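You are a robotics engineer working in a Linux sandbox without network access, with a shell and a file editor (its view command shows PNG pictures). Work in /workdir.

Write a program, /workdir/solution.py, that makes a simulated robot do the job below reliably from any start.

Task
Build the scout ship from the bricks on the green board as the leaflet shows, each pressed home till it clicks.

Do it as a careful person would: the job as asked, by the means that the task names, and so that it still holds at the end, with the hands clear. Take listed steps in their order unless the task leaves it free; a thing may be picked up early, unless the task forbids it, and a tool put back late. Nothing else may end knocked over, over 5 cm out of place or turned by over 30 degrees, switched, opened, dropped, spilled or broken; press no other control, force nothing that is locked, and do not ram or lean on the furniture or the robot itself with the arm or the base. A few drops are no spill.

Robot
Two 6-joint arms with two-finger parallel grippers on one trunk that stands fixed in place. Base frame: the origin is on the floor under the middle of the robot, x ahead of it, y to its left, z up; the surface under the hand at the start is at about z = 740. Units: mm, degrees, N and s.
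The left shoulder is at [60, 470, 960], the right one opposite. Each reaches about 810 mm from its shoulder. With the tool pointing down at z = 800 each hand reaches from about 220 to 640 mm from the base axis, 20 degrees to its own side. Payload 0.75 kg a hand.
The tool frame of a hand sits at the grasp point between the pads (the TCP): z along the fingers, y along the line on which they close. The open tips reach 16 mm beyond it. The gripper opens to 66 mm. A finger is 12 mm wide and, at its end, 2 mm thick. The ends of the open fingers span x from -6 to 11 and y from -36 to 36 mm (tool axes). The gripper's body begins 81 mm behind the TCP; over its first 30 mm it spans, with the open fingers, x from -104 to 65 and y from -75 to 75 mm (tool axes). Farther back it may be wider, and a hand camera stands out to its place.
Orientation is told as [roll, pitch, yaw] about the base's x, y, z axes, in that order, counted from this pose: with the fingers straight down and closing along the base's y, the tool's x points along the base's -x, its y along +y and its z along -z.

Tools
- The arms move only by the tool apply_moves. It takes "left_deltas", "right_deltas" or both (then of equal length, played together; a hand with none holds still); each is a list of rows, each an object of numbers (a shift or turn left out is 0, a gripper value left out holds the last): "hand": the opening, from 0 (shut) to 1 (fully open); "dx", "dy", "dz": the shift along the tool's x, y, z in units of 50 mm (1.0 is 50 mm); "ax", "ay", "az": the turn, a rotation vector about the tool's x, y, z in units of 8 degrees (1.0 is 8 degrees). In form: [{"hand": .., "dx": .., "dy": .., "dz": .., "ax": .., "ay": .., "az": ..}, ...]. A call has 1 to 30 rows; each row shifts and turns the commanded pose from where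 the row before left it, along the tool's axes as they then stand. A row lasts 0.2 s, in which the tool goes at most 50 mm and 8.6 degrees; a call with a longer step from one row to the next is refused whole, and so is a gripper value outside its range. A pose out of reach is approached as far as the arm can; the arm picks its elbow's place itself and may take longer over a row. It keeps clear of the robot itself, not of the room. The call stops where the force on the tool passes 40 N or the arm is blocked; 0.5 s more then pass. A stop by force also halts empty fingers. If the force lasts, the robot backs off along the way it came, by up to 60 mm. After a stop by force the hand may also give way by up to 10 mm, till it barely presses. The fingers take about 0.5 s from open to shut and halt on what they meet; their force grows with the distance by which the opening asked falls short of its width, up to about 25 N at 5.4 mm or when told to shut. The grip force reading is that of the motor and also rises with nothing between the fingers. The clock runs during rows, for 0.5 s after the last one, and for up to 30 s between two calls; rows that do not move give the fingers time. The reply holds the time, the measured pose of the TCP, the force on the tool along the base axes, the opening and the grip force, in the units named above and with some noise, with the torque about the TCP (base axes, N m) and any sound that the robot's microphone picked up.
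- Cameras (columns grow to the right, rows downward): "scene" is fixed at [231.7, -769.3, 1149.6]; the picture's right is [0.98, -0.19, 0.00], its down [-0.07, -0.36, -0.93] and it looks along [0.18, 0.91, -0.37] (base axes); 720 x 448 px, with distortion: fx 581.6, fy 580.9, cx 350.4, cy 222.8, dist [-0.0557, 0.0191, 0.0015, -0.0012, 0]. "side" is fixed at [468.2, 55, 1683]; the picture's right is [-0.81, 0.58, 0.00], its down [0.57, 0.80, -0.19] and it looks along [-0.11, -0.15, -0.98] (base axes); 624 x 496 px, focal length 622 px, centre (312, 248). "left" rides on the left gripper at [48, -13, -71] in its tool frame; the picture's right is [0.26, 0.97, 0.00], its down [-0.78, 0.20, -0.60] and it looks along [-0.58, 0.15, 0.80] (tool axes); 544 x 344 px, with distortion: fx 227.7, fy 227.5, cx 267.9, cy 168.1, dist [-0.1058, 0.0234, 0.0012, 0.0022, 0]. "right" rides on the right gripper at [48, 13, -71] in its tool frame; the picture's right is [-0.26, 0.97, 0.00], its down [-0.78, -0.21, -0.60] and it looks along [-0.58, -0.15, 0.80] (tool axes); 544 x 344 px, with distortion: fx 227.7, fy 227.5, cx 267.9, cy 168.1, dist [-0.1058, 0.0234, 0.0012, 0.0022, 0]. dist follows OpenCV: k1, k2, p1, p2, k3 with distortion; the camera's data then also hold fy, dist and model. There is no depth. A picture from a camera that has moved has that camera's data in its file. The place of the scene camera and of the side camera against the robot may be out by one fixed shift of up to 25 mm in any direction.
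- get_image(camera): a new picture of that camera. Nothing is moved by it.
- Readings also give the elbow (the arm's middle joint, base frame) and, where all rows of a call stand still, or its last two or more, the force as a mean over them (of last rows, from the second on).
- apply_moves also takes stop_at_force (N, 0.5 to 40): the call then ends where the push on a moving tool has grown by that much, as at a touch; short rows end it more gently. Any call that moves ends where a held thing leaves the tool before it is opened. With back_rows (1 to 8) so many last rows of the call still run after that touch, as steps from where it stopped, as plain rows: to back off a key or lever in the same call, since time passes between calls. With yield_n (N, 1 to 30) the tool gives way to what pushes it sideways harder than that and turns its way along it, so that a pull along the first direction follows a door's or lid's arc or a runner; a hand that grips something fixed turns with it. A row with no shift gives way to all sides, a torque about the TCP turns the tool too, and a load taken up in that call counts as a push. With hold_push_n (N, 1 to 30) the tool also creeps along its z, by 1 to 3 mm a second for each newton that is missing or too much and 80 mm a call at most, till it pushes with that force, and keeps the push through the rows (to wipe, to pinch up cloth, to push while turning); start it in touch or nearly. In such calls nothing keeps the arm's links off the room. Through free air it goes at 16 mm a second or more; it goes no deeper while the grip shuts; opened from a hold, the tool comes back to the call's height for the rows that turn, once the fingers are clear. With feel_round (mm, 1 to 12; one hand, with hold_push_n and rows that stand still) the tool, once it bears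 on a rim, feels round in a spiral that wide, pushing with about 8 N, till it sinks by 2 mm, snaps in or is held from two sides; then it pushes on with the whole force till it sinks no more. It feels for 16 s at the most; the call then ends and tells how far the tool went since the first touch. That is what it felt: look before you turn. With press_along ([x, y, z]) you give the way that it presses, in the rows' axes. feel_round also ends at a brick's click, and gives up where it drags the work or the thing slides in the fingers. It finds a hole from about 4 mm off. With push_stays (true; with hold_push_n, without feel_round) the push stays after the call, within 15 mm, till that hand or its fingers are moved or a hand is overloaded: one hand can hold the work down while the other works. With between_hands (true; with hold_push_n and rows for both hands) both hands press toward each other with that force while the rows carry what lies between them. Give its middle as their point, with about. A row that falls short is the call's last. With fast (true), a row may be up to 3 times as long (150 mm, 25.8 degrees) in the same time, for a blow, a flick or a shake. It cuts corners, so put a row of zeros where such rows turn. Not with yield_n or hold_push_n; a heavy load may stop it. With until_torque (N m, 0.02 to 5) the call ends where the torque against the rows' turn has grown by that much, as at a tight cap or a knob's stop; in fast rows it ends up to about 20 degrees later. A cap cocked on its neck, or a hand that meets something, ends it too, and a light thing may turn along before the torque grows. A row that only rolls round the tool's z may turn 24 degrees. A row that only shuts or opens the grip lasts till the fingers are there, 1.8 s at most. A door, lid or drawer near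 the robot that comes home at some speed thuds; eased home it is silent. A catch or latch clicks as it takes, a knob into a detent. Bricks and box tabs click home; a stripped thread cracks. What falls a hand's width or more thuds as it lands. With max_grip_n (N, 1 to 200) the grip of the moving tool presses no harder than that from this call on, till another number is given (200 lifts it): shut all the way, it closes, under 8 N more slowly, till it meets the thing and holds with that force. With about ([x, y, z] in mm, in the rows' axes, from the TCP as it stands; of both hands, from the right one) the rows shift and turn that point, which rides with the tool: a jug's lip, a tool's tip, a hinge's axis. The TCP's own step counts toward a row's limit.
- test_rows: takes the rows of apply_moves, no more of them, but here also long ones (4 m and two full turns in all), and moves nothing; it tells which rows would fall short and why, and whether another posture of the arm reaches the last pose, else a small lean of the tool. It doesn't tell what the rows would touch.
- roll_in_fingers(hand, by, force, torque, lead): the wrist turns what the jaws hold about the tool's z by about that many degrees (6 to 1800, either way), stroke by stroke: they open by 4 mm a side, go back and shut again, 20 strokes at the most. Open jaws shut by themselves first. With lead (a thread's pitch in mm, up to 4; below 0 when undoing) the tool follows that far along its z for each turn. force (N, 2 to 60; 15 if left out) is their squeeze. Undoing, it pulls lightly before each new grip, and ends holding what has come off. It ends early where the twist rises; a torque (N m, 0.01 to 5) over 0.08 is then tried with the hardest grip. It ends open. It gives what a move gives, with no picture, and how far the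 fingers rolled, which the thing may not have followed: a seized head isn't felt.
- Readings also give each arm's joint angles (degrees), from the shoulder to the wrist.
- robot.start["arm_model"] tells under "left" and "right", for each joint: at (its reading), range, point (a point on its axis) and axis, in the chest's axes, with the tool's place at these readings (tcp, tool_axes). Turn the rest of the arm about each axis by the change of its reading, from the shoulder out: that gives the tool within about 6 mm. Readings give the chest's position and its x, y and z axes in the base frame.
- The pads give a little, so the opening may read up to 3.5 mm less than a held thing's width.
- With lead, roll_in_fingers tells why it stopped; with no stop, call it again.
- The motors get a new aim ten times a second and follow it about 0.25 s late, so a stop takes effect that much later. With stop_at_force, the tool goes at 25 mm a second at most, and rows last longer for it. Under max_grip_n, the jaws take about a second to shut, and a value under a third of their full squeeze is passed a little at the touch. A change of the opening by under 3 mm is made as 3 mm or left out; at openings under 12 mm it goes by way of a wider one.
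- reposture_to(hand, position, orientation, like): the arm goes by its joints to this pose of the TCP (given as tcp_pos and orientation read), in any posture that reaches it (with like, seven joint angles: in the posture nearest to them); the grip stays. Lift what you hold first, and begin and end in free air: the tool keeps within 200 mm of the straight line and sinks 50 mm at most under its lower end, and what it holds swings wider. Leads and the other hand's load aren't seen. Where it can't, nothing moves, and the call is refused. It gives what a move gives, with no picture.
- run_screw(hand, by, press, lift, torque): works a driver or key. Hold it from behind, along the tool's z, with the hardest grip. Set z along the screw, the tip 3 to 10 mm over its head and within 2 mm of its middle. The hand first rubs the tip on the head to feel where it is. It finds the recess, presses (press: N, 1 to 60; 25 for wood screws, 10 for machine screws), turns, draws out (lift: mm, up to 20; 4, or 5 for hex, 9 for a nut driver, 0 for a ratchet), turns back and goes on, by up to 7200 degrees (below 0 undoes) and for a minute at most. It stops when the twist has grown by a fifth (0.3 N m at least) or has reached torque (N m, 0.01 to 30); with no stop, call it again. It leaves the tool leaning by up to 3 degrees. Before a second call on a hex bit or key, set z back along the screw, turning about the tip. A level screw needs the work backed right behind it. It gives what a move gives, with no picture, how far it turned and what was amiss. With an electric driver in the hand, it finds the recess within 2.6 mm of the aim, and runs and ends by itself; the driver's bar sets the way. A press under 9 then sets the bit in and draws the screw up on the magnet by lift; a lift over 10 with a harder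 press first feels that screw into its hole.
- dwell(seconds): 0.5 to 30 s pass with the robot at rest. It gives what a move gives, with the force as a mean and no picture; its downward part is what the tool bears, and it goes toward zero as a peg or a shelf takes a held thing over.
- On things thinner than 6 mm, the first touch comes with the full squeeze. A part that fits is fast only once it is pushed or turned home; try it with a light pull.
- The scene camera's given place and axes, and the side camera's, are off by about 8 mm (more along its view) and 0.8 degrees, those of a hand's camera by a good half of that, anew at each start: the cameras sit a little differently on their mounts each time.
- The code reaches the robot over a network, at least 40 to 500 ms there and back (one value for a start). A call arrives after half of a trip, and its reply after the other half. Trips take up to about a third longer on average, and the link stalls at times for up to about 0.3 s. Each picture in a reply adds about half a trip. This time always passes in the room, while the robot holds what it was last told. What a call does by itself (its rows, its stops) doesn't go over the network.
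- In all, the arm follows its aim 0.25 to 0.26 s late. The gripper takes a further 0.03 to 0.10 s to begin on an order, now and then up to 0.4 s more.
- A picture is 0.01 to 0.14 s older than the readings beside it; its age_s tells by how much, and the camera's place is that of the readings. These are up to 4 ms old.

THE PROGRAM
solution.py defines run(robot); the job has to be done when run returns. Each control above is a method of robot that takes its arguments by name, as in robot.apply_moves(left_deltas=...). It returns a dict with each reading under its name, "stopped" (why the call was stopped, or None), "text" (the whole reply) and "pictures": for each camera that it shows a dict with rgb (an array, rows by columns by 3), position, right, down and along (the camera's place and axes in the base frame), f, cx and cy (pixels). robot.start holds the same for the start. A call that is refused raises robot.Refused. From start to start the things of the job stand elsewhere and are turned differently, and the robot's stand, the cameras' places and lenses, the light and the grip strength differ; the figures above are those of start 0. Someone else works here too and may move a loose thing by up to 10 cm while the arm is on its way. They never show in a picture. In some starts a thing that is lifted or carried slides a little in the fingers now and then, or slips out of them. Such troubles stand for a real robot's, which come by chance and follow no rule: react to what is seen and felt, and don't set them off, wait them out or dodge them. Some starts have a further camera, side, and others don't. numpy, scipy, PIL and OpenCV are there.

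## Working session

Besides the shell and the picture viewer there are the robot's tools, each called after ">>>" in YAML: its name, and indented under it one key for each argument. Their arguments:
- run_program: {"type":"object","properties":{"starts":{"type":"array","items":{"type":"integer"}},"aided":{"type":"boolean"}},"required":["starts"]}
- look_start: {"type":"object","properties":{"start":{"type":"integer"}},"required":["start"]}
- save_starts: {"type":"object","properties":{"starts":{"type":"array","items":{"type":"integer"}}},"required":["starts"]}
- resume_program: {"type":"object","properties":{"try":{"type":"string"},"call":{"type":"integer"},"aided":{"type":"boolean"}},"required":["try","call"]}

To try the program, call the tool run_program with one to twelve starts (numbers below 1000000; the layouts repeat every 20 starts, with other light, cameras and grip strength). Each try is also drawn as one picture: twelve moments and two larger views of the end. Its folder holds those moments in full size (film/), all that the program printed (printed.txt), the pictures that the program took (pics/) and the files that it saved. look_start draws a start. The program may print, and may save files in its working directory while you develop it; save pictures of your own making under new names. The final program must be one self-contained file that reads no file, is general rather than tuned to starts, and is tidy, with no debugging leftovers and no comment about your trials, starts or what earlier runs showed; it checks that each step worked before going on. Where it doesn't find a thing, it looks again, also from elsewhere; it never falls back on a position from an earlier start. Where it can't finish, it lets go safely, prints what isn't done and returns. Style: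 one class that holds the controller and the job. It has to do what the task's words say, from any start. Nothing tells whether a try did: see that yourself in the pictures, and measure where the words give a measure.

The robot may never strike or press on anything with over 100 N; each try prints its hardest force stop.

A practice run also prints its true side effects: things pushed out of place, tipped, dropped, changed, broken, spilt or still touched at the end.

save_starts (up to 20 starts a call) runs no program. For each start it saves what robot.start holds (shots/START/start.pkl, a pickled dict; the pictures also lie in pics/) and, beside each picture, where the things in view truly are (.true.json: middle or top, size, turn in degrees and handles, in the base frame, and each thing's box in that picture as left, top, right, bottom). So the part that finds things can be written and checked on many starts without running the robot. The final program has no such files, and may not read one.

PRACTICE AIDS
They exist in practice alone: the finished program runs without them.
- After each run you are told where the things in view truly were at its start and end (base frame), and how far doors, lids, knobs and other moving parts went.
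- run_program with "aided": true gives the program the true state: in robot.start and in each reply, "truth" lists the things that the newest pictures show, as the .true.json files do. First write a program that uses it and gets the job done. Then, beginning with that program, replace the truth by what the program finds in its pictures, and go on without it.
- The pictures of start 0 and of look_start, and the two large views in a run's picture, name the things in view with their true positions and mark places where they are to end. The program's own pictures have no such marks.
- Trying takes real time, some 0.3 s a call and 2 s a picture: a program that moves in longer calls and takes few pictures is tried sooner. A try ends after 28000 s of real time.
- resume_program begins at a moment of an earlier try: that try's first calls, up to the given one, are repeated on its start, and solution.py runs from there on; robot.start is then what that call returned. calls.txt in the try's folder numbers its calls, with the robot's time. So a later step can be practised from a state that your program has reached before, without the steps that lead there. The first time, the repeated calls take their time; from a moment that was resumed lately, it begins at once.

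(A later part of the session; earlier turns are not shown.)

```bash
cd /workdir && sed -n 1,380p src/f_job.py
```

```text
# ---------------------------------------------------------------- the job

# The leaflet's steps: colour, kind, place on the plate, layer and the way the brick faces.
STEPS = [("white", "2x4", -16, 0, 0, 0), ("yellow", "2x2", 8, 0, 0, 0), ("orange", "slope", 24, 0, 0, 0),
         ("blue", "slope", -16, 16, 0, 90), ("blue", "slope", -16, -16, 0, -90), ("white", "2x3", -20, 0, 1, 0),
         ("black", "slope", 0, 0, 1, 0), ("red", "slope", -24, 0, 2, 0)]
KINDS = {"white": ("2x3", "2x4"), "yellow": ("2x2",), "purple": ("2x2",), "orange": ("slope",), "blue": ("slope",),
         "black": ("slope",), "red": ("slope",)}
PARKED = {"left": frame(DOWN, (300, 400, 1000)), "right": frame(DOWN, (300, -400, 1000))}
FRICTION = np.array([.15, .9, .25, .15, .25, .15])
SAG = np.array([0, 1.25, .3, 0, .05, 0])
STIFFNESS = np.array([300., 300, 250, 115, 115, 60])
COARSE, FINE = (25, 16, 10, 6, 4, 3, 2, 2), (9, 6, 4, 3, 2, 2)


class ShipBuilder:
    """Moves the arms, keeps track of what lies where, and builds. A step that goes amiss raises RuntimeError."""

    def __init__(self, robot):
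        self.robot, self.now = robot, robot.start
        self.belief = new_belief()
        self.aim = {hand: self.joints(hand) for hand in HANDS}
        self.sag = {hand: SAG.copy() for hand in HANDS}
        self.mat, self.views_taken = {}, dict.fromkeys(HANDS, 0)
        self.loose, self.built, self.held = [], [], None
        self.active, self.last_seen = HANDS[0], None
        self.clicks = self.searches = 0

    # ------------------------------------------------------------ readings

    def hear(self, reply):
        self.now = reply
        self.clicks += any(line.startswith("heard") and "click" in line for line in reply["text"].splitlines())

    def joints(self, hand):
        roll, pitch, yaw = self.now[hand + "_orientation"]
        return backward(hand, frame(about_z(yaw) @ about_y(pitch) @ about_x(roll) @ DOWN, self.now[hand + "_tcp_pos"]))

    def tool(self, hand):
        return tool_pose(self.belief.mean, hand, self.joints(hand))

    def opening(self, hand):
        return self.now[hand + "_grip_width"]

    def reach(self, hand, pose):
        return joints_for(self.belief.mean, hand, pose)

    def slab(self, name):
        return slab_pose(self.belief.mean, name)

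    def room(self, but=None):
        boxes = [brick_box(part.shape, self.slab("plate") @ part.seat) for part in self.built]
        if "plate" in self.belief.known:
            boxes.append(Record(pose=self.slab("plate"), half=np.r_[PLATE_HALF, STUD_HEIGHT], rounding=0.))
        for brick in self.loose:
            if brick is not but and brick.pose is not None:
                boxes.append(brick_box(brick.shape, brick.pose))
            elif brick is not but:
                boxes.append(Record(pose=shifted(*brick.centre), half=np.array([1., 1., 0.]) * (
                    9 if brick.colour == "white" else 3), rounding=10.))
        board = self.slab("board") if "board" in self.belief.known else frame(about_z(-90), (450, 0, BOARD_TOP))
        return Record(board=board, boxes=boxes)

    # ------------------------------------------------------------ motion

    def send(self, hand, aims, grip=None, **options):
        """Plays these motor aims, one a row."""
        poses = [forward(hand, joints) for joints in [self.aim[hand]] + in_steps(hand, [self.aim[hand]] + aims, 49, 8.5)]
        rows = [dict(zip(("dx", "dy", "dz", "ax", "ay", "az"), (step_between(a, b) / np.repeat([50, 8], 3)).tolist()))
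                for a, b in zip(poses, poses[1:])]
        if grip is not None:
            rows[0]["hand"] = min(grip / FULL_OPENING, 1.)
        for first in range(0, len(rows), 30):
            self.hear(self.robot.apply_moves(**{hand + "_deltas": rows[first:first + 30]}, **options))
            if self.now["stopped"]:
                self.aim[hand] = self.joints(hand)
                return False
        self.aim[hand] = aims[-1]
        return True

    def drive(self, hand, goals, pace=40., grip=None, free=True):
        """Takes the joints through these angles, with each motor's aim leading by its sag and friction."""
        here, aims = self.joints(hand), []
        lag = here - self.aim[hand]
        for joints in in_steps(hand, [here] + goals, pace):
            moving = np.abs(joints - here) > .03
            lag = np.where(moving, self.sag[hand] - FRICTION * np.sign(joints - here), lag)
            aims.append(joints - lag)
            here = joints
        if not self.send(hand, aims, grip):
            raise RuntimeError(f"the {hand} hand was stopped on its way")
        if free:
            self.sag[hand] += (.4 if pace > 10 else .2) * moving * np.clip(self.joints(hand) - goals[-1], -1, 1)

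    def anchor(self, hand, pose):
        """Gives the arm an absolute aim in free air."""
        yaw, pitch, roll = Rotation.from_matrix(pose[:3, :3] @ DOWN).as_euler("ZYX", degrees=True).tolist()
        self.hear(self.robot.reposture_to(hand=hand, position=pose[:3, 3].tolist(), orientation=[roll, pitch, yaw]))
        self.aim[hand] = backward(hand, pose)

    def raised(self, hand, joints, height):
        """A posture with the tool at least this high, drawn toward the shoulder if need be."""
        pose = forward(hand, joints)
        rise = max(height - pose[2, 3], 0)
        inward = unit((SHOULDER[hand] - pose[:3, 3]) * [1, 1, 0])
        options = [backward(hand, shifted(*rise * (UP + share * inward)) @ pose) for share in (0, .3, .6, 1)]
        return next((option for option in options if strain(option) < np.inf), joints)

    def travel(self, hand, goal, grip=None):
        """Takes the hand from one free posture to another, as high as it needs to clear everything."""
        room, here = self.room(), self.joints(hand)
        opening = max(self.opening(hand), grip or 0)

        def leeway(path):
            poses = [tool_pose(self.belief.mean, hand, joints) for joints in path]
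            gap = hand_clearance(room, poses, opening)
            if self.held is None or self.held.hand != hand:
                return gap
            load = carry(self.held.pose, self.held.shape.points[::2])
            return min(gap, clearance(room, np.array([carry(pose, load) for pose in poses])).min())

        needed = min(20, leeway([here]) - 1, leeway([goal]) - 1)
        for height in (0, 798, 812, 835, 870, 920, 980):
            stops = [self.raised(hand, here, height), self.raised(hand, goal, height), goal]
            stops = [b for a, b in zip([here] + stops, stops) if np.abs(b - a).max() > .01] or [goal]
            if leeway(in_steps(hand, [here] + stops, 12)) >= needed:
                return self.drive(hand, stops, grip=grip)
        raise RuntimeError(f"the {hand} hand has no free way")

    def park(self, hand):
        if np.linalg.norm(self.tool(hand)[:3, 3] - PARKED[hand][:3, 3]) > 40:
            self.travel(hand, backward(hand, PARKED[hand]))

    def use(self, hand):
        self.park(HANDS[hand == "left"])
        self.active = hand

    def go(self, hand, pose, pace=15., free=True):
        """A short straight move of the tool."""
        goal = self.reach(hand, pose)
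        if goal is None:
            raise RuntimeError(f"the {hand} hand can't reach")
        self.drive(hand, [goal], pace, free=free)

    def settle(self, hand, pose, within, tries):
        """Moves the tool to a pose till it is there within so many mm sideways and a few in height."""
        for _ in range(tries):
            miss = carry(self.tool(hand), PAD) - carry(pose, PAD)
            if np.hypot(*miss[:2]) < within and abs(miss[2]) < 2.5:
                return
            self.go(hand, pose, 5)

    def bend_for(self, hand, force):
        """How far the motors' aims have to lead for the fingertips to push with this force."""
        joints = self.joints(hand)
        tips = np.array([carry(forward(hand, joints + .01 * step), PAD) for step in np.vstack([np.zeros(6), np.eye(6)])])
        levers = (tips[1:] - tips[0]) / np.radians(.01) / 1000
        return np.degrees(levers @ force / STIFFNESS)

    def set_fingers(self, hand, width, **options):
        self.hear(self.robot.apply_moves(**{hand + "_deltas": [{"hand": min(width / FULL_OPENING, 1.)}]}, **options))

    # ------------------------------------------------------------ looking

    def picture(self, hand):
        picture = self.robot.get_image(camera=hand)["pictures"][hand]
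        return make_view(picture, hand, self.joints(hand), self.opening(hand))

    def prepare(self, view):
        balance(view, self.mat[view.hand])
        view.hidden = view.fingers = finger_mask(view, self.belief.mount[view.hand])
        return view

    def mount(self, hand):
        return self.belief.mount[hand] @ moved(self.belief.mean[PART[hand]][9:15])

    def look(self, hand):
        """Takes a picture, and corrects by it where the hand, the board, the plate and the loose bricks are."""
        return self.digest(self.prepare(self.picture(hand)))

    def digest(self, view):
        belief, hand = self.belief, view.hand
        self.views_taken[hand] += 1
        age(belief, view)
        view.hidden = self.masked(view)
        names = [name for name in ("board", "plate") if name in belief.known]
        while names:
            before = belief.mean, belief.spread
            view.fits = absorb(belief, view, names, COARSE if self.views_taken[hand] < 5 else FINE)
            worst = min(names, key=lambda name: (view.fits[name].hits + 4) / (view.fits[name].free + 4))
            if view.fits[worst].hits + 4 > .45 * view.fits[worst].free:
                break
            belief.mean, belief.spread = before
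            names.remove(worst)
        view.fitting = [name for name in names if view.fits[name].hits > 30]
        view.pose, view.hidden = camera_pose(belief, view), self.masked(view)
        view.on_mat, view.on_plate = np.zeros((2, *view.bright.shape), np.float32)
        view.plate_bright = 0
        paint_slab(view.on_mat, view, inverse(view.pose) @ self.slab("board"), MAT_HALF - 1)
        if "plate" in belief.known:
            paint_slab(view.on_plate, view, inverse(view.pose) @ self.slab("plate"), PLATE_HALF + 3)
            view.on_mat *= 1 - view.on_plate
            bare = view.bright[(view.on_plate > view.hidden) & (view.green < .15)]
            view.plate_bright = np.median(bare) + .25 if len(bare) else 0
            self.note_bricks(view)
        return view

    def masked(self, view):
        """The parts of a picture that the fingers, the held brick and the ship cover."""
        mask, to_camera = view.fingers.copy(), inverse(camera_pose(self.belief, view))
        for part in self.built:
            points = carry(to_camera @ self.slab("plate") @ part.seat, part.shape.hull)
            if points[:, 2].min() > 20:
                cover(mask, view, points, 4)
        if self.held is not None and self.held.hand == view.hand:
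            cover(mask, view, carry(inverse(self.mount(view.hand)) @ self.held.pose, self.held.shape.hull), 8)
        return mask

    def note_bricks(self, view):
        """Adds the bricks that a picture shows to the list, and strikes those that have gone."""
        board, eye = inverse(self.slab("board")), view.pose[:3, 3]
        shown = []
        for colour in KINDS:
            for centre in colour_blobs(view, colour):
                distance, place = np.linalg.norm(centre - eye), carry(board, centre)
                if distance > 400 or place[1] > BOARD_HALF[1] + 15 or centre[0] < 185 or abs(place[0]) > 380:
                    continue
                near = [brick for brick in self.loose if brick.colour == colour and not any(brick is b for b in shown)
                        and np.linalg.norm((brick.centre - centre)[:2]) < 8 + max(distance, brick.distance) / 20]
                brick = min(near, key=lambda b: np.linalg.norm(b.centre - centre), default=None)
                if brick is None:
                    brick = Record(colour=colour, centre=centre, distance=distance, shape=None, pose=None,
                                   seen_by=set(), count=0)
                    self.loose.append(brick)
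                elif brick.pose is None and distance < brick.distance:
                    brick.centre, brick.distance = centre, distance
                brick.count += 1
                shown.append(brick)
        self.loose = [brick for brick in self.loose if any(brick is b for b in shown) or not in_plain_view(
            view, brick.centre, max(.9 * brick.distance, 200))]

    def viewpoint(self, hand, target, height, unlike=(), ahead=(25, 0, 55, 90)):
        """A posture near the present one that shows a point from this height, from another side than these views."""
        room, here, options = self.room(), self.joints(hand), []
        outward = unit((target - SHOULDER[hand]) * [1, 1, 0])
        for heading, (rank, offset), lean in product(range(0, 360, 15), enumerate(ahead), (0, 15, 30)):
            axes = turn(lean * np.cross(outward, UP)) @ about_z(heading) @ DOWN
            pose = frame(axes, target - axes @ [-offset, 0, height])
            joints = self.reach(hand, pose)
            cost = strain(joints)
            if cost < np.inf:
                eye = (pose @ MOUNT[hand])[:3, 3]
                apart = min((angle_between(eye - target, view.pose[:3, 3] - target) for view in unlike), default=90)
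                cost += 10 * rank + lean + .08 * np.abs(joints - here).max() + 4 * max(42 - apart, 0)
                options.append((cost, joints, pose))
        for _, joints, pose in sorted(options, key=lambda option: option[0]):
            if hand_clearance(room, [pose], FULL_OPENING) > 12:
                return joints
        raise RuntimeError(f"the {hand} hand has no place to look from")

    def look_at(self, hand, target, height, unlike=()):
        self.use(hand)
        self.travel(hand, self.viewpoint(hand, target, height, unlike), None if self.held else FULL_OPENING)
        return self.look(hand)

    @staticmethod
    def nearer_hand(point):
        return HANDS[int(point[1] < 0)]

    def get_bearings(self):
        """Finds the cameras' mounts, the board and the plate, and learns how the arms stray from their readings."""
        views = [self.picture(hand) for hand in HANDS]
        for view in views:
            self.mat[view.hand] = mat_colour(view.rgb)[0]
            balance(view, self.mat[view.hand])
            self.belief.mount[view.hand] = fit_mount([view])
            self.prepare(view)
        score, place = find_board(self.belief, views)
        set_slab(self.belief, "board", place, (15, 15, 4))
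        for view in views:
            self.digest(view)
        for hand in HANDS:
            self.anchor(hand, forward(hand, self.joints(hand)))
        centre = carry(self.slab("board"), np.array([0, -40, 0]))
        first = self.nearer_hand(centre)
        views = [self.look_at(first, centre, 150)]
        views.append(self.look_at(first, centre, 150, views))
        score, place = find_plate(self.belief, views)
        set_slab(self.belief, "plate", place, (8, 8, 5))
        self.last_seen = centre
        for hand in (first, HANDS[first == "left"]):
            views = []
            for _ in range(3):
                views.append(self.look_at(hand, self.slab("plate")[:3, 3], 90, views))

    def survey(self, height=150):
        for x in (-220, 0, 200):
            target = carry(self.slab("board"), np.array([x, -50, 0]))
            target[0] = max(target[0], 280)
            self.look_at(self.nearer_hand(target), target, height)

    def sightings(self, views, colour, centre, radius):
        return [make_sighting(view, view.pose, colour, centre, radius) for view in views]

    def fit(self, brick, views):
        """Sets a loose brick's kind and pose from close pictures; returns by how much these beat the next best."""
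        radius = max(SHAPES[kind].radius for kind in KINDS[brick.colour])
        centre = crossing(self.sightings(views, brick.colour, brick.centre, radius + 8), brick.centre[2])
        if centre is None:
            return None
        sightings = [s for s in self.sightings(views, brick.colour, centre, radius + 10) if s.free.sum() > 500]
        rim = box_distance(carry(inverse(self.slab("board")), centre), BOARD_HALF)
        on_plate = box_distance(carry(inverse(self.slab("plate")), centre), PLATE_HALF)
        levels = [level for level, near in ((TABLE_TOP, rim > -8), (BOARD_TOP, rim < radius),
                                            (LEVEL["plate"] + STUD_HEIGHT, on_plate < 3)) if near]
        may_lean = -8 < rim < radius + 4 or box_clearance(self.room(brick), centre) < radius + 4
        fits = sorted((Record(shape=SHAPES[kind], **vars(fit)) for kind in KINDS[brick.colour]
                       for fit in fit_brick(SHAPES[kind], sightings, centre, levels, may_lean)), key=lambda f: -f.score)
        best = fits[0]
        if best.score < .25 * 4 * best.shape.half.prod():
            return None
        brick.shape, brick.pose, brick.flat, brick.centre = best.shape, best.pose, best.flat, carry(best.pose, MIDDLE)
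        brick.distance, brick.score = 150, best.score
        return best.score - max((fit.score for fit in fits if fit.shape is not best.shape
                                 or turn_between(best.shape, best.pose, fit.pose) > 20), default=0)

    def inspect(self, brick, hand):
        """Looks at a brick from several sides till its pose is plain; False if no brick is there."""
        views = []
        while len(views) < 4:
            views.append(self.look_at(hand, brick.centre, 50, views))
            if not any(brick is other for other in self.loose):
                return False
            if len(views) > 1:
                lead = self.fit(brick, views)
                if lead is None or lead > 18:
                    break
        if lead is None:
            self.loose = [other for other in self.loose if other is not brick]
            return False
        brick.seen_by.add(hand)
        for other in self.loose:
            if other is not brick and other.pose is None and np.linalg.norm(other.centre - brick.centre) < 50:
                self.fit(other, views)
        return True

    def search(self, colour, around):
        """Looks over the board and the table round it, from a point outward, till a brick of this colour shows."""
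        known = [brick for brick in self.loose if brick.colour == colour]
        board = self.slab("board")
        targets = [carry(board, np.array([x, y, 0.])) for x in range(-260, 261, 130) for y in (-140, -45, 50)]
        targets = [np.maximum(target, [270, -np.inf, 0]) for target in [around] + targets]
        self.searches += 1
        for target in sorted(targets, key=lambda target: np.linalg.norm(target - around)):
            views = []
            for _ in range(2 if target is targets[0] or self.searches % 2 == 0 else 1):
                views.append(self.look_at(self.nearer_hand(target), target, 110, views))
            if any(b.colour == colour and not any(b is k for k in known) for b in self.loose):
                return

    def find(self, part):
        """A closely inspected loose brick for this part of the ship."""
        seat = self.seat(part)[:3, 3]
        for _ in range(14):
            likely = [brick for brick in self.loose if brick.colour == part.colour
                      and (brick.shape is part.shape or not brick.seen_by)]
            if not likely:
                self.search(part.colour, self.last_seen)
                continue
            brick = min(likely, key=lambda b: np.linalg.norm(b.centre - seat) + 400 / b.count
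                        + 300 * (b.shape is not part.shape) + 500 * (b.shape is not None and b.shape is not part.shape))
            self.last_seen = brick.centre
            hand = min(HANDS, key=lambda h: max(np.linalg.norm((brick.centre - SHOULDER[h])[:2]) - 590, 0) * 10
                       + np.linalg.norm(seat - SHOULDER[h]))
            if (brick.seen_by or self.inspect(brick, hand)) and brick.shape is part.shape:
                return brick
        raise RuntimeError(f"no {part.colour} brick of the right kind was found")

    # ------------------------------------------------------------ planning
```

```bash
cd /workdir && sed -n 380,700p src/f_job.py; ls runs; ls start0/pics
```

```text
    def effort(self, hand, pose):
        """The strain of working at a pose and of coming to it from above and along the fingers."""
        return max(strain(self.reach(hand, p)) for p in (pose, shifted(z=30) @ pose, pose @ shifted(z=-30)))

    def picking(self, hand, room, pose, grip):
        """The cost of taking a brick that lies at this pose, and the opening to come in with."""
        cost = self.effort(hand, pose @ grip.pose)
        if cost == np.inf:
            return cost, None
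        way = [pose @ grip.pose @ shifted(z=-back) for back in (0, 5, 11, 19, 30)]
        return min((cost + 14 - spare + crowding(hand_clearance(room, way, grip.width + spare)), grip.width + spare)
                   for spare in (14, 10, 6))

    def seat_grips(self, part, room):
        """The grips, by either hand, with which a brick can be brought to its seat."""
        grips = []
        for hand, grip in product(HANDS, upright_grips(part.shape)):
            pose = self.seat(part) @ grip.pose
            cost = grip.cost + self.effort(hand, pose)
            if cost < np.inf:
                gap = min(hand_clearance(room, [pose], grip.width + spare) for spare in (2, 9))
                grips.append(Record(**{**vars(grip), "hand": hand, "cost": cost + crowding(gap + .5)}))
        return [grip for grip in grips if grip.cost < np.inf]

    def building_grip(self, shape, pose, grips, room, seen_by=HANDS):
        """The best of these grips for a brick that stands upright at this pose, or None."""
        best = None
        for grip, angle in product(sorted(grips, key=lambda grip: grip.cost), shape.alike):
            cost = grip.cost + 10 * (grip.hand not in seen_by)
            if best is None or cost < best.cost:
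                turned = pose @ frame(about_z(angle))
                more, opening = self.picking(grip.hand, room, turned, grip)
                if cost + more < (np.inf if best is None else best.cost):
                    best = Record(**{**vars(grip), "cost": cost + more, "opening": opening, "brick_pose": turned})
        return best

    def set_down_plan(self, hand, shape, in_hand, origin, grips, room):
        """Where and how to put a brick down so that it is nearer to being built in with these grips, or None."""
        spots, gaps = free_spots(room)

        def span(side):
            return np.linalg.norm((spots - SHOULDER[side])[:, :2], axis=1)

        builder = min(grips, key=lambda grip: grip.cost).hand
        costs = (.05 * np.linalg.norm(spots - origin, axis=1) + 1.5 * np.maximum(42 - gaps, 0)
                 + 8 * (spots[:, 2] < BOARD_TOP) + sum(.3 * np.maximum(np.abs(span(side) - 470) - 70, 0)
                                                       for side in (hand, builder)))
        chosen = []
        for index in np.argsort(costs):
            if len(chosen) < 6 and all(np.linalg.norm(spots[index] - spots[other]) > 30 for other in chosen):
                chosen.append(index)
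        options, roll = [], self.joints(hand)[5]
        for release, index, heading in product(releases(shape, in_hand)[:6], chosen, range(0, 360, 20)):
            place = frame(about_z(heading), spots[index])
            joints = self.reach(hand, place @ release.tool)
            cost = release.cost + costs[index] + strain(joints)
            if cost < np.inf:
                askew = abs(place[:3, 0] @ unit((spots[index] - SHOULDER[hand]) * [1, 1, 0]))
                options.append(Record(tool=place @ release.tool, rest=place @ release.rest, upright=release.upright,
                                      cost=cost + .01 * abs(joints[5] - roll) + 30 * askew * (not release.upright)))
        best = None
        for option in sorted(options, key=lambda option: option.cost)[:120]:
            if best is not None and option.cost > best.cost - 5:
                break
            way = [option.tool @ shifted(z=-back) for back in (0, 10, 20, 30)]
            option.cost += self.effort(hand, option.tool) + crowding(hand_clearance(room, way, FULL_OPENING / 2) + 2)
            if option.upright and option.cost < np.inf:
                onward = self.building_grip(shape, option.rest, grips, room)
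                option.cost += 100 if onward is None else .3 * onward.cost
            if option.cost < (np.inf if best is None else best.cost):
                best = option
        return best

    def righting_grip(self, brick, grips, room, rolls):
        """The best grip for putting a brick down again, upright and in reach of these grips, or None."""
        options = []
        for grip in any_grips(brick.shape, brick.pose, rolls):
            in_hand, ways = squared(inverse(grip.pose), grip.closing), None
            for hand in HANDS:
                cost, opening = self.picking(hand, room, brick.pose, grip)
                if cost < np.inf and (ways := ways or releases(brick.shape, in_hand)):
                    cost += grip.cost + 10 * (hand not in brick.seen_by)
                    options.append((cost + ways[0].cost, in_hand, Record(
                        **{**vars(grip), "cost": cost}, hand=hand, opening=opening, brick_pose=brick.pose)))
        best = None
        for least, in_hand, grip in sorted(options, key=lambda option: option[0])[:8]:
            if best is None or least < best.cost - 30:
                plan = self.set_down_plan(grip.hand, brick.shape, in_hand, brick.centre, grips, room)
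                grip.cost += np.inf if plan is None else plan.cost
                if grip.cost < (np.inf if best is None else best.cost):
                    best = grip
        return best

    # ------------------------------------------------------------ handling a brick

    def take(self, brick, grip):
        """Grips a brick and lifts it."""
        hand, pose = grip.hand, grip.brick_pose
        self.use(hand)
        self.travel(hand, self.reach(hand, pose @ grip.pose @ shifted(z=-30)), grip.opening)
        self.go(hand, pose @ grip.pose @ shifted(z=-17), 7)
        sighting = self.sightings([self.look(hand)], brick.colour, brick.centre, brick.shape.radius + 10)[0]
        prior = (resting(brick.shape, pose, carry(pose, brick.shape.hull)[:, 2].min()) if brick.flat
                 else (pose, np.diag(np.repeat([1., 1.], 3) ** -2.)))
        pose = refine(brick.shape, [sighting], pose, prior)
        brick.seen_by = set()
        if likeness(brick.shape, sighting, inverse(sighting.camera) @ pose) < .4 * brick.score - 40:
            brick.pose = None
            raise RuntimeError(f"the {brick.colour} brick isn't where it was")
        self.settle(hand, pose @ grip.pose @ shifted(z=-12), 1.2, 3)
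        self.go(hand, pose @ grip.pose @ shifted(z=-4), 4)
        self.go(hand, pose @ grip.pose @ shifted(z=-.5), 3)
        self.set_fingers(hand, 0, max_grip_n=4)
        in_hand = inverse(self.tool(hand)) @ pose
        self.set_fingers(hand, 0, max_grip_n=200)
        if abs(self.opening(hand) + .8 - grip.width) > 1.3:
            self.set_fingers(hand, grip.opening)
            raise RuntimeError(f"the fingers didn't close squarely on the {brick.colour} brick")
        self.loose = [other for other in self.loose if other is not brick]
        self.held = Record(hand=hand, colour=brick.colour, shape=brick.shape, width=grip.width,
                           pose=squared(in_hand, grip.closing))
        self.go(hand, shifted(z=30) @ self.tool(hand), 10)
        self.check_grip(self.look(hand))

    def check_grip(self, view):
        """Measures how the brick sits between the fingers."""
        held = self.held
        if self.opening(held.hand) < held.width - 4:
            raise RuntimeError(f"the {held.colour} brick slipped out of the fingers")

    def let_go(self):
        """Opens the fingers and draws the hand back; returns the brick, which is loose again."""
        held, hand = self.held, self.held.hand
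        pose = self.tool(hand) @ held.pose
        self.held, self.last_seen = None, carry(pose, MIDDLE)
        brick = Record(colour=held.colour, centre=self.last_seen, distance=150, shape=held.shape, pose=None,
                       seen_by=set(), count=5)
        self.loose.append(brick)
        self.set_fingers(hand, held.width + 9)
        self.go(hand, self.tool(hand) @ shifted(z=-24), 8)
        return brick

    def set_down(self, part):
        """Puts the held brick on a free spot, as upright as it can."""
        held, hand = self.held, self.held.hand
        for _ in range(3):
            room = self.room()
            plan = self.set_down_plan(hand, held.shape, held.pose, self.tool(hand)[:3, 3], self.seat_grips(part, room), room)
            if plan is None:
                raise RuntimeError(f"there is no place to put the {held.colour} brick")
            before = held.pose
            self.travel(hand, self.reach(hand, shifted(z=30) @ plan.tool))
            self.check_grip(self.look(hand))
            if box_clearance(self.room(), carry(plan.rest, MIDDLE)) > 20 and turn_between(held.shape, before, held.pose) < 8:
                break
        foot = [carry(plan.tool @ pose, held.shape.hull)[:, 2].min() for pose in (before, held.pose)]
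        for height, pace in ((12, 8), (4, 4), (0, 3)):
            self.go(hand, shifted(z=height + max(foot[0] - foot[1], 0)) @ plan.tool, pace, height > 0)
        self.let_go()

    # ------------------------------------------------------------ building

    def seat(self, part):
        return self.slab("plate") @ part.seat

    def look_at_ship(self, hand):
        self.loosen_plate()
        view = self.look(hand)
        if "plate" not in view.fitting:
            raise RuntimeError("the plate isn't where it was")
        return view

    def loosen_plate(self):
        self.belief.spread[PART["plate"], PART["plate"]] += np.diag([1.5, 1.5, 1.5]) ** 2

    def push(self, hand, forces):
        """Bears straight down with a force that grows by these steps, till a click or a stop, and eases off."""
        start, clicks = self.aim[hand], self.clicks
        for steps in forces:
            if not self.send(hand, [start + self.bend_for(hand, -force * UP) for force in steps]):
                return False
            if self.clicks > clicks:
                break
        return self.send(hand, [start])

    def place(self, part):
        """Sets the held brick on the studs of its seat and lets go; returns the loose brick."""
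        held, hand = self.held, self.held.hand

        def above(x, z):
            return self.seat(part) @ shifted(x, 0, z) @ inverse(held.pose)

        def miss():
            return step_between(self.seat(part), self.tool(hand) @ held.pose)[:3]

        aside, against = np.array([2.5, -.4]) * part.backed
        self.travel(hand, self.reach(hand, above(aside, 30)))
        self.check_grip(self.look_at_ship(hand))
        self.go(hand, above(aside, 15), 6)
        self.check_grip(self.look_at_ship(hand))
        for _ in range(3):
            self.go(hand, above(aside, 6), 4)
            if miss()[2] > 9.3:
                raise RuntimeError(f"something is in the {part.colour} brick's way")
            self.settle(hand, above(against, 5), 1, 3)
            for _ in range(4):
                self.go(hand, above(against, .5), 2, False)
                if np.hypot(*miss()[:2]) < .7 and miss()[2] < 2.5:
                    break
            self.push(hand, [(3, 6, 9, 12, 12, 12)])
            self.look_at_ship(hand)
            if np.hypot(*miss()[:2]) < 1.2:
                break
        pose = self.tool(hand) @ held.pose
        brick = self.let_go()
        brick.pose, brick.flat, brick.score = resting(part.shape, pose, self.seat(part)[2, 3] + 1.5)[0], True, 0
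        return brick

    def press(self, part, hand, grip):
        """Presses on a brick's studs till it clicks; returns whether it did."""
        pose, clicks = pressing_pose(part.shape, grip), self.clicks
        self.set_fingers(hand, 6)
        self.go(hand, self.seat(part) @ shifted(z=7) @ pose, 5)
        self.settle(hand, self.seat(part) @ shifted(z=5) @ pose, 1.2, 3)
        self.go(hand, self.seat(part) @ shifted(z=.5) @ pose, 2, False)
        steady = self.push(hand, [(4, 8, 12, 12), (16, 20, 20), (25, 25), (30, 30), (35, 35), (40, 40), (48, 48)])
        self.go(hand, self.seat(part) @ shifted(z=25) @ pose, 8, False)
        if not steady:
            self.anchor(hand, forward(hand, self.joints(hand)))
        return self.clicks > clicks

    def add(self, part):
        """Builds one brick in, starting over wherever something goes amiss."""
        for _ in range(12):
            try:
                if self.held is not None:
                    self.set_down(part)
                brick = self.find(part)
                room = self.room(brick)
                grips = self.seat_grips(part, room)
                if not grips:
                    raise RuntimeError(f"no hand reaches the {part.colour} brick's seat")
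                grip = None
                if brick.flat and tilt_of(brick.pose) < 10:
                    grip = self.building_grip(part.shape, brick.pose, grips, room, brick.seen_by)
                direct = grip is not None
                for rolls in ((0,), (8, -8, 16, -16)):
                    grip = grip or self.righting_grip(brick, grips, room, rolls)
                if grip is None:
                    brick.seen_by = set()
                    raise RuntimeError("it can't be gripped where it lies")
                if grip.hand not in brick.seen_by:
                    self.inspect(brick, grip.hand)
                    continue
                self.take(brick, grip)
                if not direct:
                    continue
                brick = self.place(part)
                self.look_at_ship(grip.hand)
                if self.press(part, grip.hand, grip.pose):
                    self.loose = [other for other in self.loose if other is not brick]
                    self.built.append(part)
                    return
            except (RuntimeError, self.robot.Refused) as trouble:
                print(f"{part.colour} brick: {trouble}")
                self.recover()
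        raise RuntimeError(f"the {part.colour} brick could not be built in")

    def recover(self):
        """Gets the working hand clear after a step that went amiss."""
        hand = self.active
        if self.held is not None and self.opening(hand) < self.held.width - 4:
            self.held, self.last_seen = None, self.tool(hand)[:3, 3] * [1, 1, 0] + BOARD_TOP * UP
        joints = self.joints(hand)
        self.drive(hand, [self.raised(hand, joints, 810)], 10, free=False)
        self.anchor(hand, forward(hand, self.joints(hand)))

    def build(self):
        parts = [Record(colour=colour, shape=SHAPES[kind], seat=frame(about_z(heading), (x, y, layer * HEIGHT)),
                        backed=any(earlier[4] == layer for earlier in STEPS[:number]))
                 for number, (colour, kind, x, y, layer, heading) in enumerate(STEPS)]
        try:
            self.get_bearings()
            self.survey()
            for part in parts:
                self.add(part)
        except (RuntimeError, self.robot.Refused) as trouble:
            print(trouble)
        for hand in HANDS:
            self.park(hand)
        print(f"{len(self.built)} of {len(parts)} bricks are built in")


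def run(robot):
    ShipBuilder(robot).build()
002_start7
003_start8
004_start4
004_start6
004_start9
005_start0
005_start1
005_start2
006_start10
006_start14
006_start16
006_start3
006_start4
006_start5
006_start6
006_start7
006_start8
007_start0
007_start8
008_start0
009_start0
009_start8
010_start0
011_start0
011_start7
012_start7
013_start7
014_start7
015_start0
015_start7
016_start0
017_start0
018_start0
019_start0
019_start18
020_start0
021_start0
000_left.json
000_left.png
000_right.json
000_right.png
000_scene.json
000_scene.png
000_side.json
000_side.png
```

View /workdir/start0/pics/000_scene.png

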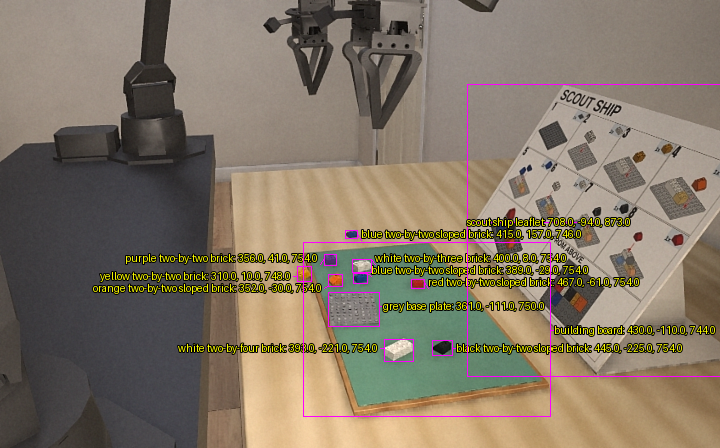

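```bash
cd /workdir && ls runs/019_start0 | head -30; grep -v "^  view" runs/019_start0/o.txt | head -150
```

```text
calls.txt
film
film.png
o.txt
pics
printed.txt
solution.py
v000.pkl
v001.pkl
v002.pkl
v003.pkl
v004.pkl
v005.pkl
v006.pkl
v007.pkl
v008.pkl
v009.pkl
v010.pkl
v011.pkl
v012.pkl
v013.pkl
v014.pkl
v015.pkl
v016.pkl
v017.pkl
v018.pkl
v019.pkl
v020.pkl
v021.pkl
v022.pkl
===== white [-16.   0.   0.] t=47
  fit white [ 392.34 -219.59  752.91] (83, 372, True, 0, -153)
TAKE t=52 white right cost 1 open 30 tooltilt 0 q [ 38.  32. 104.  -1.  42.   7.] want [ -5.35   0.   -19.7    0.     0.     0.  ]
  held [ -5.02   0.   -18.71   0.    -0.29  -0.  ] 15.1
PLACE t=66
      seen [-2.08  1.45 27.41  0.06  0.11  0.33]
      t=69 [-0.67  0.5  14.1   0.13  0.24 -0.09] [-2.6, -2.9, 1.3] 15.1
      seen [-0.46  0.27 13.99  0.08  0.18 -0.02]
      t=70 [-1.22  0.92  4.74  0.35  0.49  0.07] [-0.4, -1.3, 0.4] 15.1
      t=71 [ 1.27 -0.91  5.89 -0.22 -0.13  0.05] [2.2, 2.4, -2.4] 15.1
      t=72 [ 1.32 -1.    6.37 -0.21 -0.23  0.05] [2.6, 2.2, -1.8] 15.1
      t=73 [-1.56  0.95  4.85  0.06  0.19 -0.14] [-0.1, 0.0, 0.6] 15.1
      t=74 [-0.13 -0.38  0.53  0.06  0.09 -0.25] [-2.5, -3.6, 3.0] 15.1
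      t=76 [ 0.97 -0.82  0.1   0.19 -0.22 -0.04] [-2.7, -1.0, 16.0] 15.1
      t=77 [ 0.93 -0.82  0.21  0.18 -0.12 -0.04] [-2.5, -1.6, 2.0] 15.1
      seen [ 0.55 -0.56  0.1   0.18 -0.17 -0.49]
LET_GO t=77
      t=79 [ 0.7  -1.89 16.9 ] [0.1, -0.7, -2.0] 25.1
      seen [ 0.58 -1.67 16.8 ]
PRESS t=79
      t=82 [-0.26 -0.87  6.43] [0.3, -0.5, 0.8] 6.1
      t=83 [ 0.87 -0.22  1.28] [-0.3, -1.0, 6.2] 6.2
      t=84 [ 0.93 -0.26  0.94] [0.0, 1.1, 18.6] 6.2
      t=85 [ 0.94 -0.22  0.85] [1.2, 1.4, 24.2] 6.2
      t=86 [ 0.96 -0.13  0.33] [1.4, 0.7, 28.8] 6.2
      t=87 [0.7  0.04 0.15] [1.1, 1.6, 28.3] 6.2
    t=88 ['heard: click']
      t=88 [ 0.72 -0.41 -0.5 ] [3.1, 2.8, 32.7] 6.2
      t=89 [ 0.55 -0.28  0.05] [-0.8, -0.8, 3.0] 6.2
===== yellow [8. 0. 0.] t=90
  fit yellow [310.77  11.87 747.99] (65, 228, False, 25, 12)
TAKE t=95 yellow right cost 24 open 30 tooltilt 24 q [ 70.  43.  86. -31.  37.  76.] want [ -4.51   0.   -22.3    0.    -0.48   0.  ]
  held [ -6.15  -0.   -21.74  -0.    -0.44  -0.  ] 15.0
SET_DOWN t=111
LET_GO t=117
  fit yellow [ 436.96 -107.64  752.97] (130, 202, True, 0, -131)
TAKE t=124 yellow right cost 1 open 30 tooltilt 0 q [44. 48. 73. -1. 57. 81.] want [ -5.35   0.   -19.7    0.     0.     0.  ]
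  held [ -4.48   0.   -20.14   0.    -0.08  -0.  ] 14.8
PLACE t=137
      seen [ 3.91 -0.18 32.2  -0.24 -0.19  0.24]
      t=142 [ 3.89 -0.41 14.19 -0.15 -0.19  0.51] [0.6, 0.0, 0.4] 14.8
      seen [ 3.87 -0.21 14.32 -0.08 -0.14  0.26]
      t=143 [ 2.48 -0.26  5.95  0.11 -0.02  0.05] [0.0, 0.1, 0.4] 14.8
      t=144 [ 0.32 -0.62  5.6  -0.1  -0.12 -0.26] [3.3, 3.1, -1.9] 14.8
      t=145 [-1.11 -0.82  1.59 -0.2  -0.04  0.23] [-0.8, -1.4, 3.9] 14.8
      t=146 [-1.06 -0.64  1.62 -0.11  0.08 -0.07] [-1.4, -1.9, 2.7] 14.8
      t=147 [-0.64 -0.79  1.52 -0.11  0.08 -0.07] [-1.6, -1.6, 4.2] 14.8
      t=148 [-0.04 -0.84  1.39 -0.09 -0.14  0.33] [0.2, -0.5, 8.2] 14.8
      t=150 [ 0.06 -0.98  1.18 -0.19 -0.14  0.33] [2.2, 0.5, 17.8] 14.8
      t=151 [-0.04 -0.99  1.28 -0.19 -0.14  0.33] [0.5, -0.8, 6.3] 14.8
      seen [ 1.09 -1.11  1.4  -0.17 -0.12  0.22]
      t=152 [2.2  0.52 5.69 0.12 0.19 0.14] [-0.1, -0.5, -1.1] 14.8
      t=152 [ 2.63 -1.08  5.69 -0.16 -0.23  0.23] [2.8, 2.9, -1.7] 14.8
      t=153 [ 1.55 -1.21  5.39 -0.16 -0.22  0.03] [2.6, 2.7, -1.9] 14.8
      t=154 [-0.38 -1.13  6.72  0.04 -0.11 -0.17] [2.6, 4.0, -2.7] 14.8
      t=156 [-0.72 -0.67  1.63  0.13 -0.1  -0.27] [0.8, -0.4, 7.4] 14.8
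      t=156 [-0.72 -0.67  1.63  0.13 -0.1  -0.27] [0.0, -0.3, 7.7] 14.8
      t=157 [-0.71 -0.77  1.63  0.13 -0.1  -0.27] [0.6, -1.0, 10.3] 14.8
      t=158 [-0.74 -0.8   1.62 -0.19  0.1  -0.38] [-1.6, -2.0, 10.0] 14.8
      t=160 [-0.72 -0.78  1.39 -0.28 -0.02  0.01] [0.8, 0.2, 16.4] 14.8
      t=161 [-0.72 -0.78  1.49 -0.28 -0.02  0.01] [0.7, -0.4, 7.1] 14.8
      seen [ 0.21 -0.68  1.46 -0.28  0.01  0.07]
LET_GO t=161
      t=163 [-2.8   1.82 16.41] [0.9, 0.2, -3.0] 24.8
      seen [-2.62  1.71 16.19]
PRESS t=163
      t=165 [-1.75  0.12  6.57] [-1.1, -1.0, 1.5] 5.5
      t=166 [ 0.49 -1.23  4.85] [0.6, 0.3, 0.8] 5.5
      t=167 [-0.04 -0.32  4.68] [-0.4, -0.5, 0.6] 5.5
      t=168 [ 1.99 -0.81  2.61] [-0.7, 0.9, 1.4] 5.5
      t=170 [ 2.15 -1.    1.89] [0.7, 1.7, 14.7] 5.5
      t=171 [ 2.26 -1.08  1.79] [1.4, 2.2, 24.1] 5.5
      t=172 [ 2.26 -1.07  1.69] [0.8, 1.4, 28.4] 5.5
      t=173 [ 2.15 -1.01  1.69] [1.6, 1.3, 29.4] 5.5
      t=174 [ 2.25 -0.99  1.49] [2.2, 1.3, 36.6] 5.5
    t=175 ['stopped in row 2 (right hand): the force on the tool passed its limit at 42 N (the readings are from after the stop); the commanded pose is now the measured one']
      t=175 [ 2.09 -0.94  2.1 ] [-0.5, -2.0, 4.1] 5.5
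  fit yellow [ 360.5  -103.72  757.79] (42, 149, True, 0, -99)
TAKE t=181 yellow right cost 1 open 30 tooltilt 0 q [ 51.  38.  91.  -1.  49. 146.] want [ -5.35   0.   -19.7    0.     0.     0.  ]
      t=192 [-1.7  -0.    8.73] [-1.6, -2.2, 1.2] 30.0
      t=193 [-2.26 -0.24  4.85] [-2.9, -1.6, 1.4] 30.0
      t=194 [-2.29 -1.2  -1.36] [-1.4, -1.6, -0.4] 30.0
      t=195 [-1.33 -1.44 -4.37] [-1.5, -0.8, 0.9] 30.0
  held [ -4.89  -0.   -21.03  -0.    -0.21  -0.  ] 15.0
PLACE t=199
      seen [ 1.32  1.18 26.96  0.5   0.41  0.38]
      t=205 [ 3.01 -0.7  13.75  0.1   0.    0.34] [0.7, -1.1, 0.2] 14.8
      seen [ 2.87 -0.57 13.62  0.13  0.06  0.2 ]
      t=206 [ 3.69 -0.78  5.8   0.02  0.06  0.18] [-0.5, 1.0, 2.1] 14.8
      t=207 [ 1.99 -1.13  5.43 -0.47 -0.55 -0.15] [2.7, 2.1, -1.6] 14.8
      t=208 [ 0.5   0.3   4.82  0.04 -0.34  0.06] [0.7, 0.9, 0.5] 14.8
      t=209 [-0.53 -0.28  1.23 -0.09 -0.13 -0.24] [-1.3, -0.9, 7.0] 14.8
      t=211 [-0.35 -0.09 -0.47 -0.09 -0.13 -0.05] [0.8, 2.1, 14.5] 14.8
      t=212 [-0.42 -0.04 -0.37 -0.2  -0.03 -0.05] [-1.3, -1.2, 5.2] 14.8
      seen [ 2.9  -0.14 -0.26 -0.2  -0.06  0.82]
      t=213 [ 3.02  0.47  7.57 -0.11 -0.03 -0.06] [0.8, 1.4, -1.8] 14.8
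      t=214 [ 1.   -0.37  6.01 -0.2  -0.23 -0.28] [2.3, 2.5, -1.5] 14.8
      t=215 [-2.5   1.92  3.62  0.17  0.29 -0.27] [-0.7, -1.4, 1.0] 14.8
      t=216 [-3.54  2.12  2.68  0.25  0.6  -0.27] [-1.4, -0.7, 0.1] 14.8
      t=217 [-1.3   0.07 -0.04  0.09 -0.03  0.12] [-1.7, -2.7, 1.2] 14.8
      t=217 [-1.07  0.   -0.    0.08  0.17  0.12] [-2.2, -2.8, 2.2] 14.8
      t=218 [ 0.78 -1.47  0.86 -0.4  -0.35  0.  ] [3.2, 3.7, -0.9] 14.8
      t=219 [-0.52 -0.41  0.52 -0.11 -0.13  0.01] [-0.3, -1.4, 1.2] 14.8
      t=221 [-0.39 -0.21 -0.62  0.09  0.07  0.12] [-0.2, -0.7, 14.5] 14.8
      t=222 [-0.3  -0.18 -0.42  0.09  0.07  0.02] [-0.7, -0.7, 1.9] 14.8
      seen [ 2.88 -0.09 -0.32  0.09  0.08  0.85]
      t=223 [ 3.    0.05  6.83 -0.12 -0.1   0.06] [1.8, 1.9, -2.3] 14.8
      t=224 [ 1.5  -1.65  6.1  -0.21 -0.22  0.15] [2.5, 2.9, -2.5] 14.8
      t=224 [ 1.34 -1.66  5.68 -0.21 -0.31 -0.15] [1.9, 3.2, -1.8] 14.8
      t=225 [ 0.28 -0.76  5.42 -0.   -0.21  0.25] [2.7, 2.5, -2.3] 14.8
      t=226 [ 0.14 -0.22  0.18 -0.22 -0.21  0.13] [0.7, 0.2, 2.5] 14.8
      t=228 [ 0.15 -0.37 -0.43 -0.32 -0.21  0.13] [0.9, 0.5, 15.4] 14.8
      t=229 [ 0.01 -0.39 -0.31 -0.33 -0.11  0.13] [-0.4, 0.5, 4.3] 14.8
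      seen [ 2.88 -0.08 -0.36 -0.31 -0.09  0.72]
LET_GO t=229
      t=231 [ 0.43  1.92 15.6 ] [-0.1, 0.0, -1.4] 24.8
      seen [ 0.82  1.82 15.45]
PRESS t=231
      t=234 [-0.18 -2.25  5.44] [-0.8, 0.7, 1.1] 5.5
      t=234 [ 0.02 -0.91  4.82] [1.2, 1.6, -1.4] 5.5
      t=235 [-0.56  0.12  0.75] [-0.5, -1.6, 4.9] 5.5
    t=237 ['heard: click']
      t=237 [-0.72 -0.04  0.32] [-1.7, -3.6, 18.4] 5.5
      t=238 [-0.65 -0.03  0.54] [-0.3, -0.6, 9.9] 5.5
===== orange [24.  0.  0.] t=239
  fit orange [350.55 -28.51 753.06] (82, 168, True, 0, -170)
  fit blue [387.6  -27.38 752.88] (113, 225, True, 0, 103)
TAKE t=244 orange right cost 1 open 30 tooltilt 0 q [  58.   48.   73.   -1.   58. -135.] want [ -5.35   0.   -19.7    0.     0.     0.  ]
  held [ -5.9   -0.   -19.09  -0.     0.07   0.  ] 14.7
PLACE t=255
      seen [ 3.83 -2.35 31.86 -0.33 -0.05 -0.16]
      t=260 [ 2.92 -1.15 14.01 -0.24 -0.24  0.2 ] [0.5, 0.4, 0.9] 14.7
      seen [ 2.91 -1.   14.07 -0.18 -0.18  0.45]
      t=262 [ 1.87 -0.58  5.36  0.09  0.15  0.25] [-0.4, -0.2, 0.9] 14.7
      t=262 [ 1.06 -0.67  6.07 -0.1  -0.15 -0.17] [1.3, 3.4, -1.4] 14.7
      t=263 [ 0.83 -1.66  6.61 -0.19 -0.46 -0.28] [2.7, 2.9, -1.7] 14.7
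      t=264 [-2.53  0.35  4.1   0.17  0.46  0.04] [0.9, -0.7, 0.2] 14.7
      t=265 [-0.56 -0.06  1.83 -0.02  0.15  0.23] [-1.1, -3.7, 7.6] 14.7
      t=267 [-0.44 -0.09  1.6  -0.12  0.04  0.22] [-1.4, -2.8, 19.6] 14.7
      t=268 [-0.44 -0.09  1.7  -0.12  0.04  0.22] [-1.8, -3.4, 12.1] 14.7
      seen [-0.53 -0.41  1.97 -0.09  0.04  0.14]
LET_GO t=268
      t=270 [-1.51  0.72 15.41] [0.0, -0.5, -2.0] 24.7
      seen [ 1.38  0.59 15.31]
PRESS t=270
      t=272 [-3.72 -0.74  6.43] [0.4, 1.1, 1.8] 5.5
      t=274 [-4.25 -0.71  2.35] [-2.2, -3.9, 9.0] 5.5
      t=275 [-4.19 -0.75  2.2 ] [-2.5, -3.2, 22.1] 5.5
      t=276 [-4.14 -0.86  1.99] [-1.7, -1.4, 29.3] 5.5
      t=277 [-4.15 -0.9   1.98] [-0.8, -1.1, 34.9] 5.5
```

```bash
cd /workdir && grep -l feel_round runs/*/solution.py; grep -l hold_push_n runs/*/solution.py; for d in $(grep -l feel_round runs/*/solution.py | xargs -n1 dirname); do echo == $d; grep -n feel_round $d/solution.py; cat $d/printed.txt $d/o.txt 2>/dev/null | grep -i -A3 "felt\|feel\|sank\|spiral" | cut -c1-400 | head -30; done
```

```text
runs/010_start0/solution.py
runs/007_start0/solution.py
runs/007_start8/solution.py
runs/010_start0/solution.py
== runs/010_start0
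1283:    s.now=s.robot.apply_moves(**{h+'_deltas':[dict(dz=0)]*5},hold_push_n=20,feel_round=2); P('feel',off(),s.now['text'])
feel [-1.61  0.2   2.61 -0.49 -6.84 -1.07] t: 112.4
left_tcp_pos: [295.9, 400.7, 1005.5]
left_orientation: [0.0, -1.0, 0.3]
left_contact_force: [0.5, 0.1, -0.1]
```

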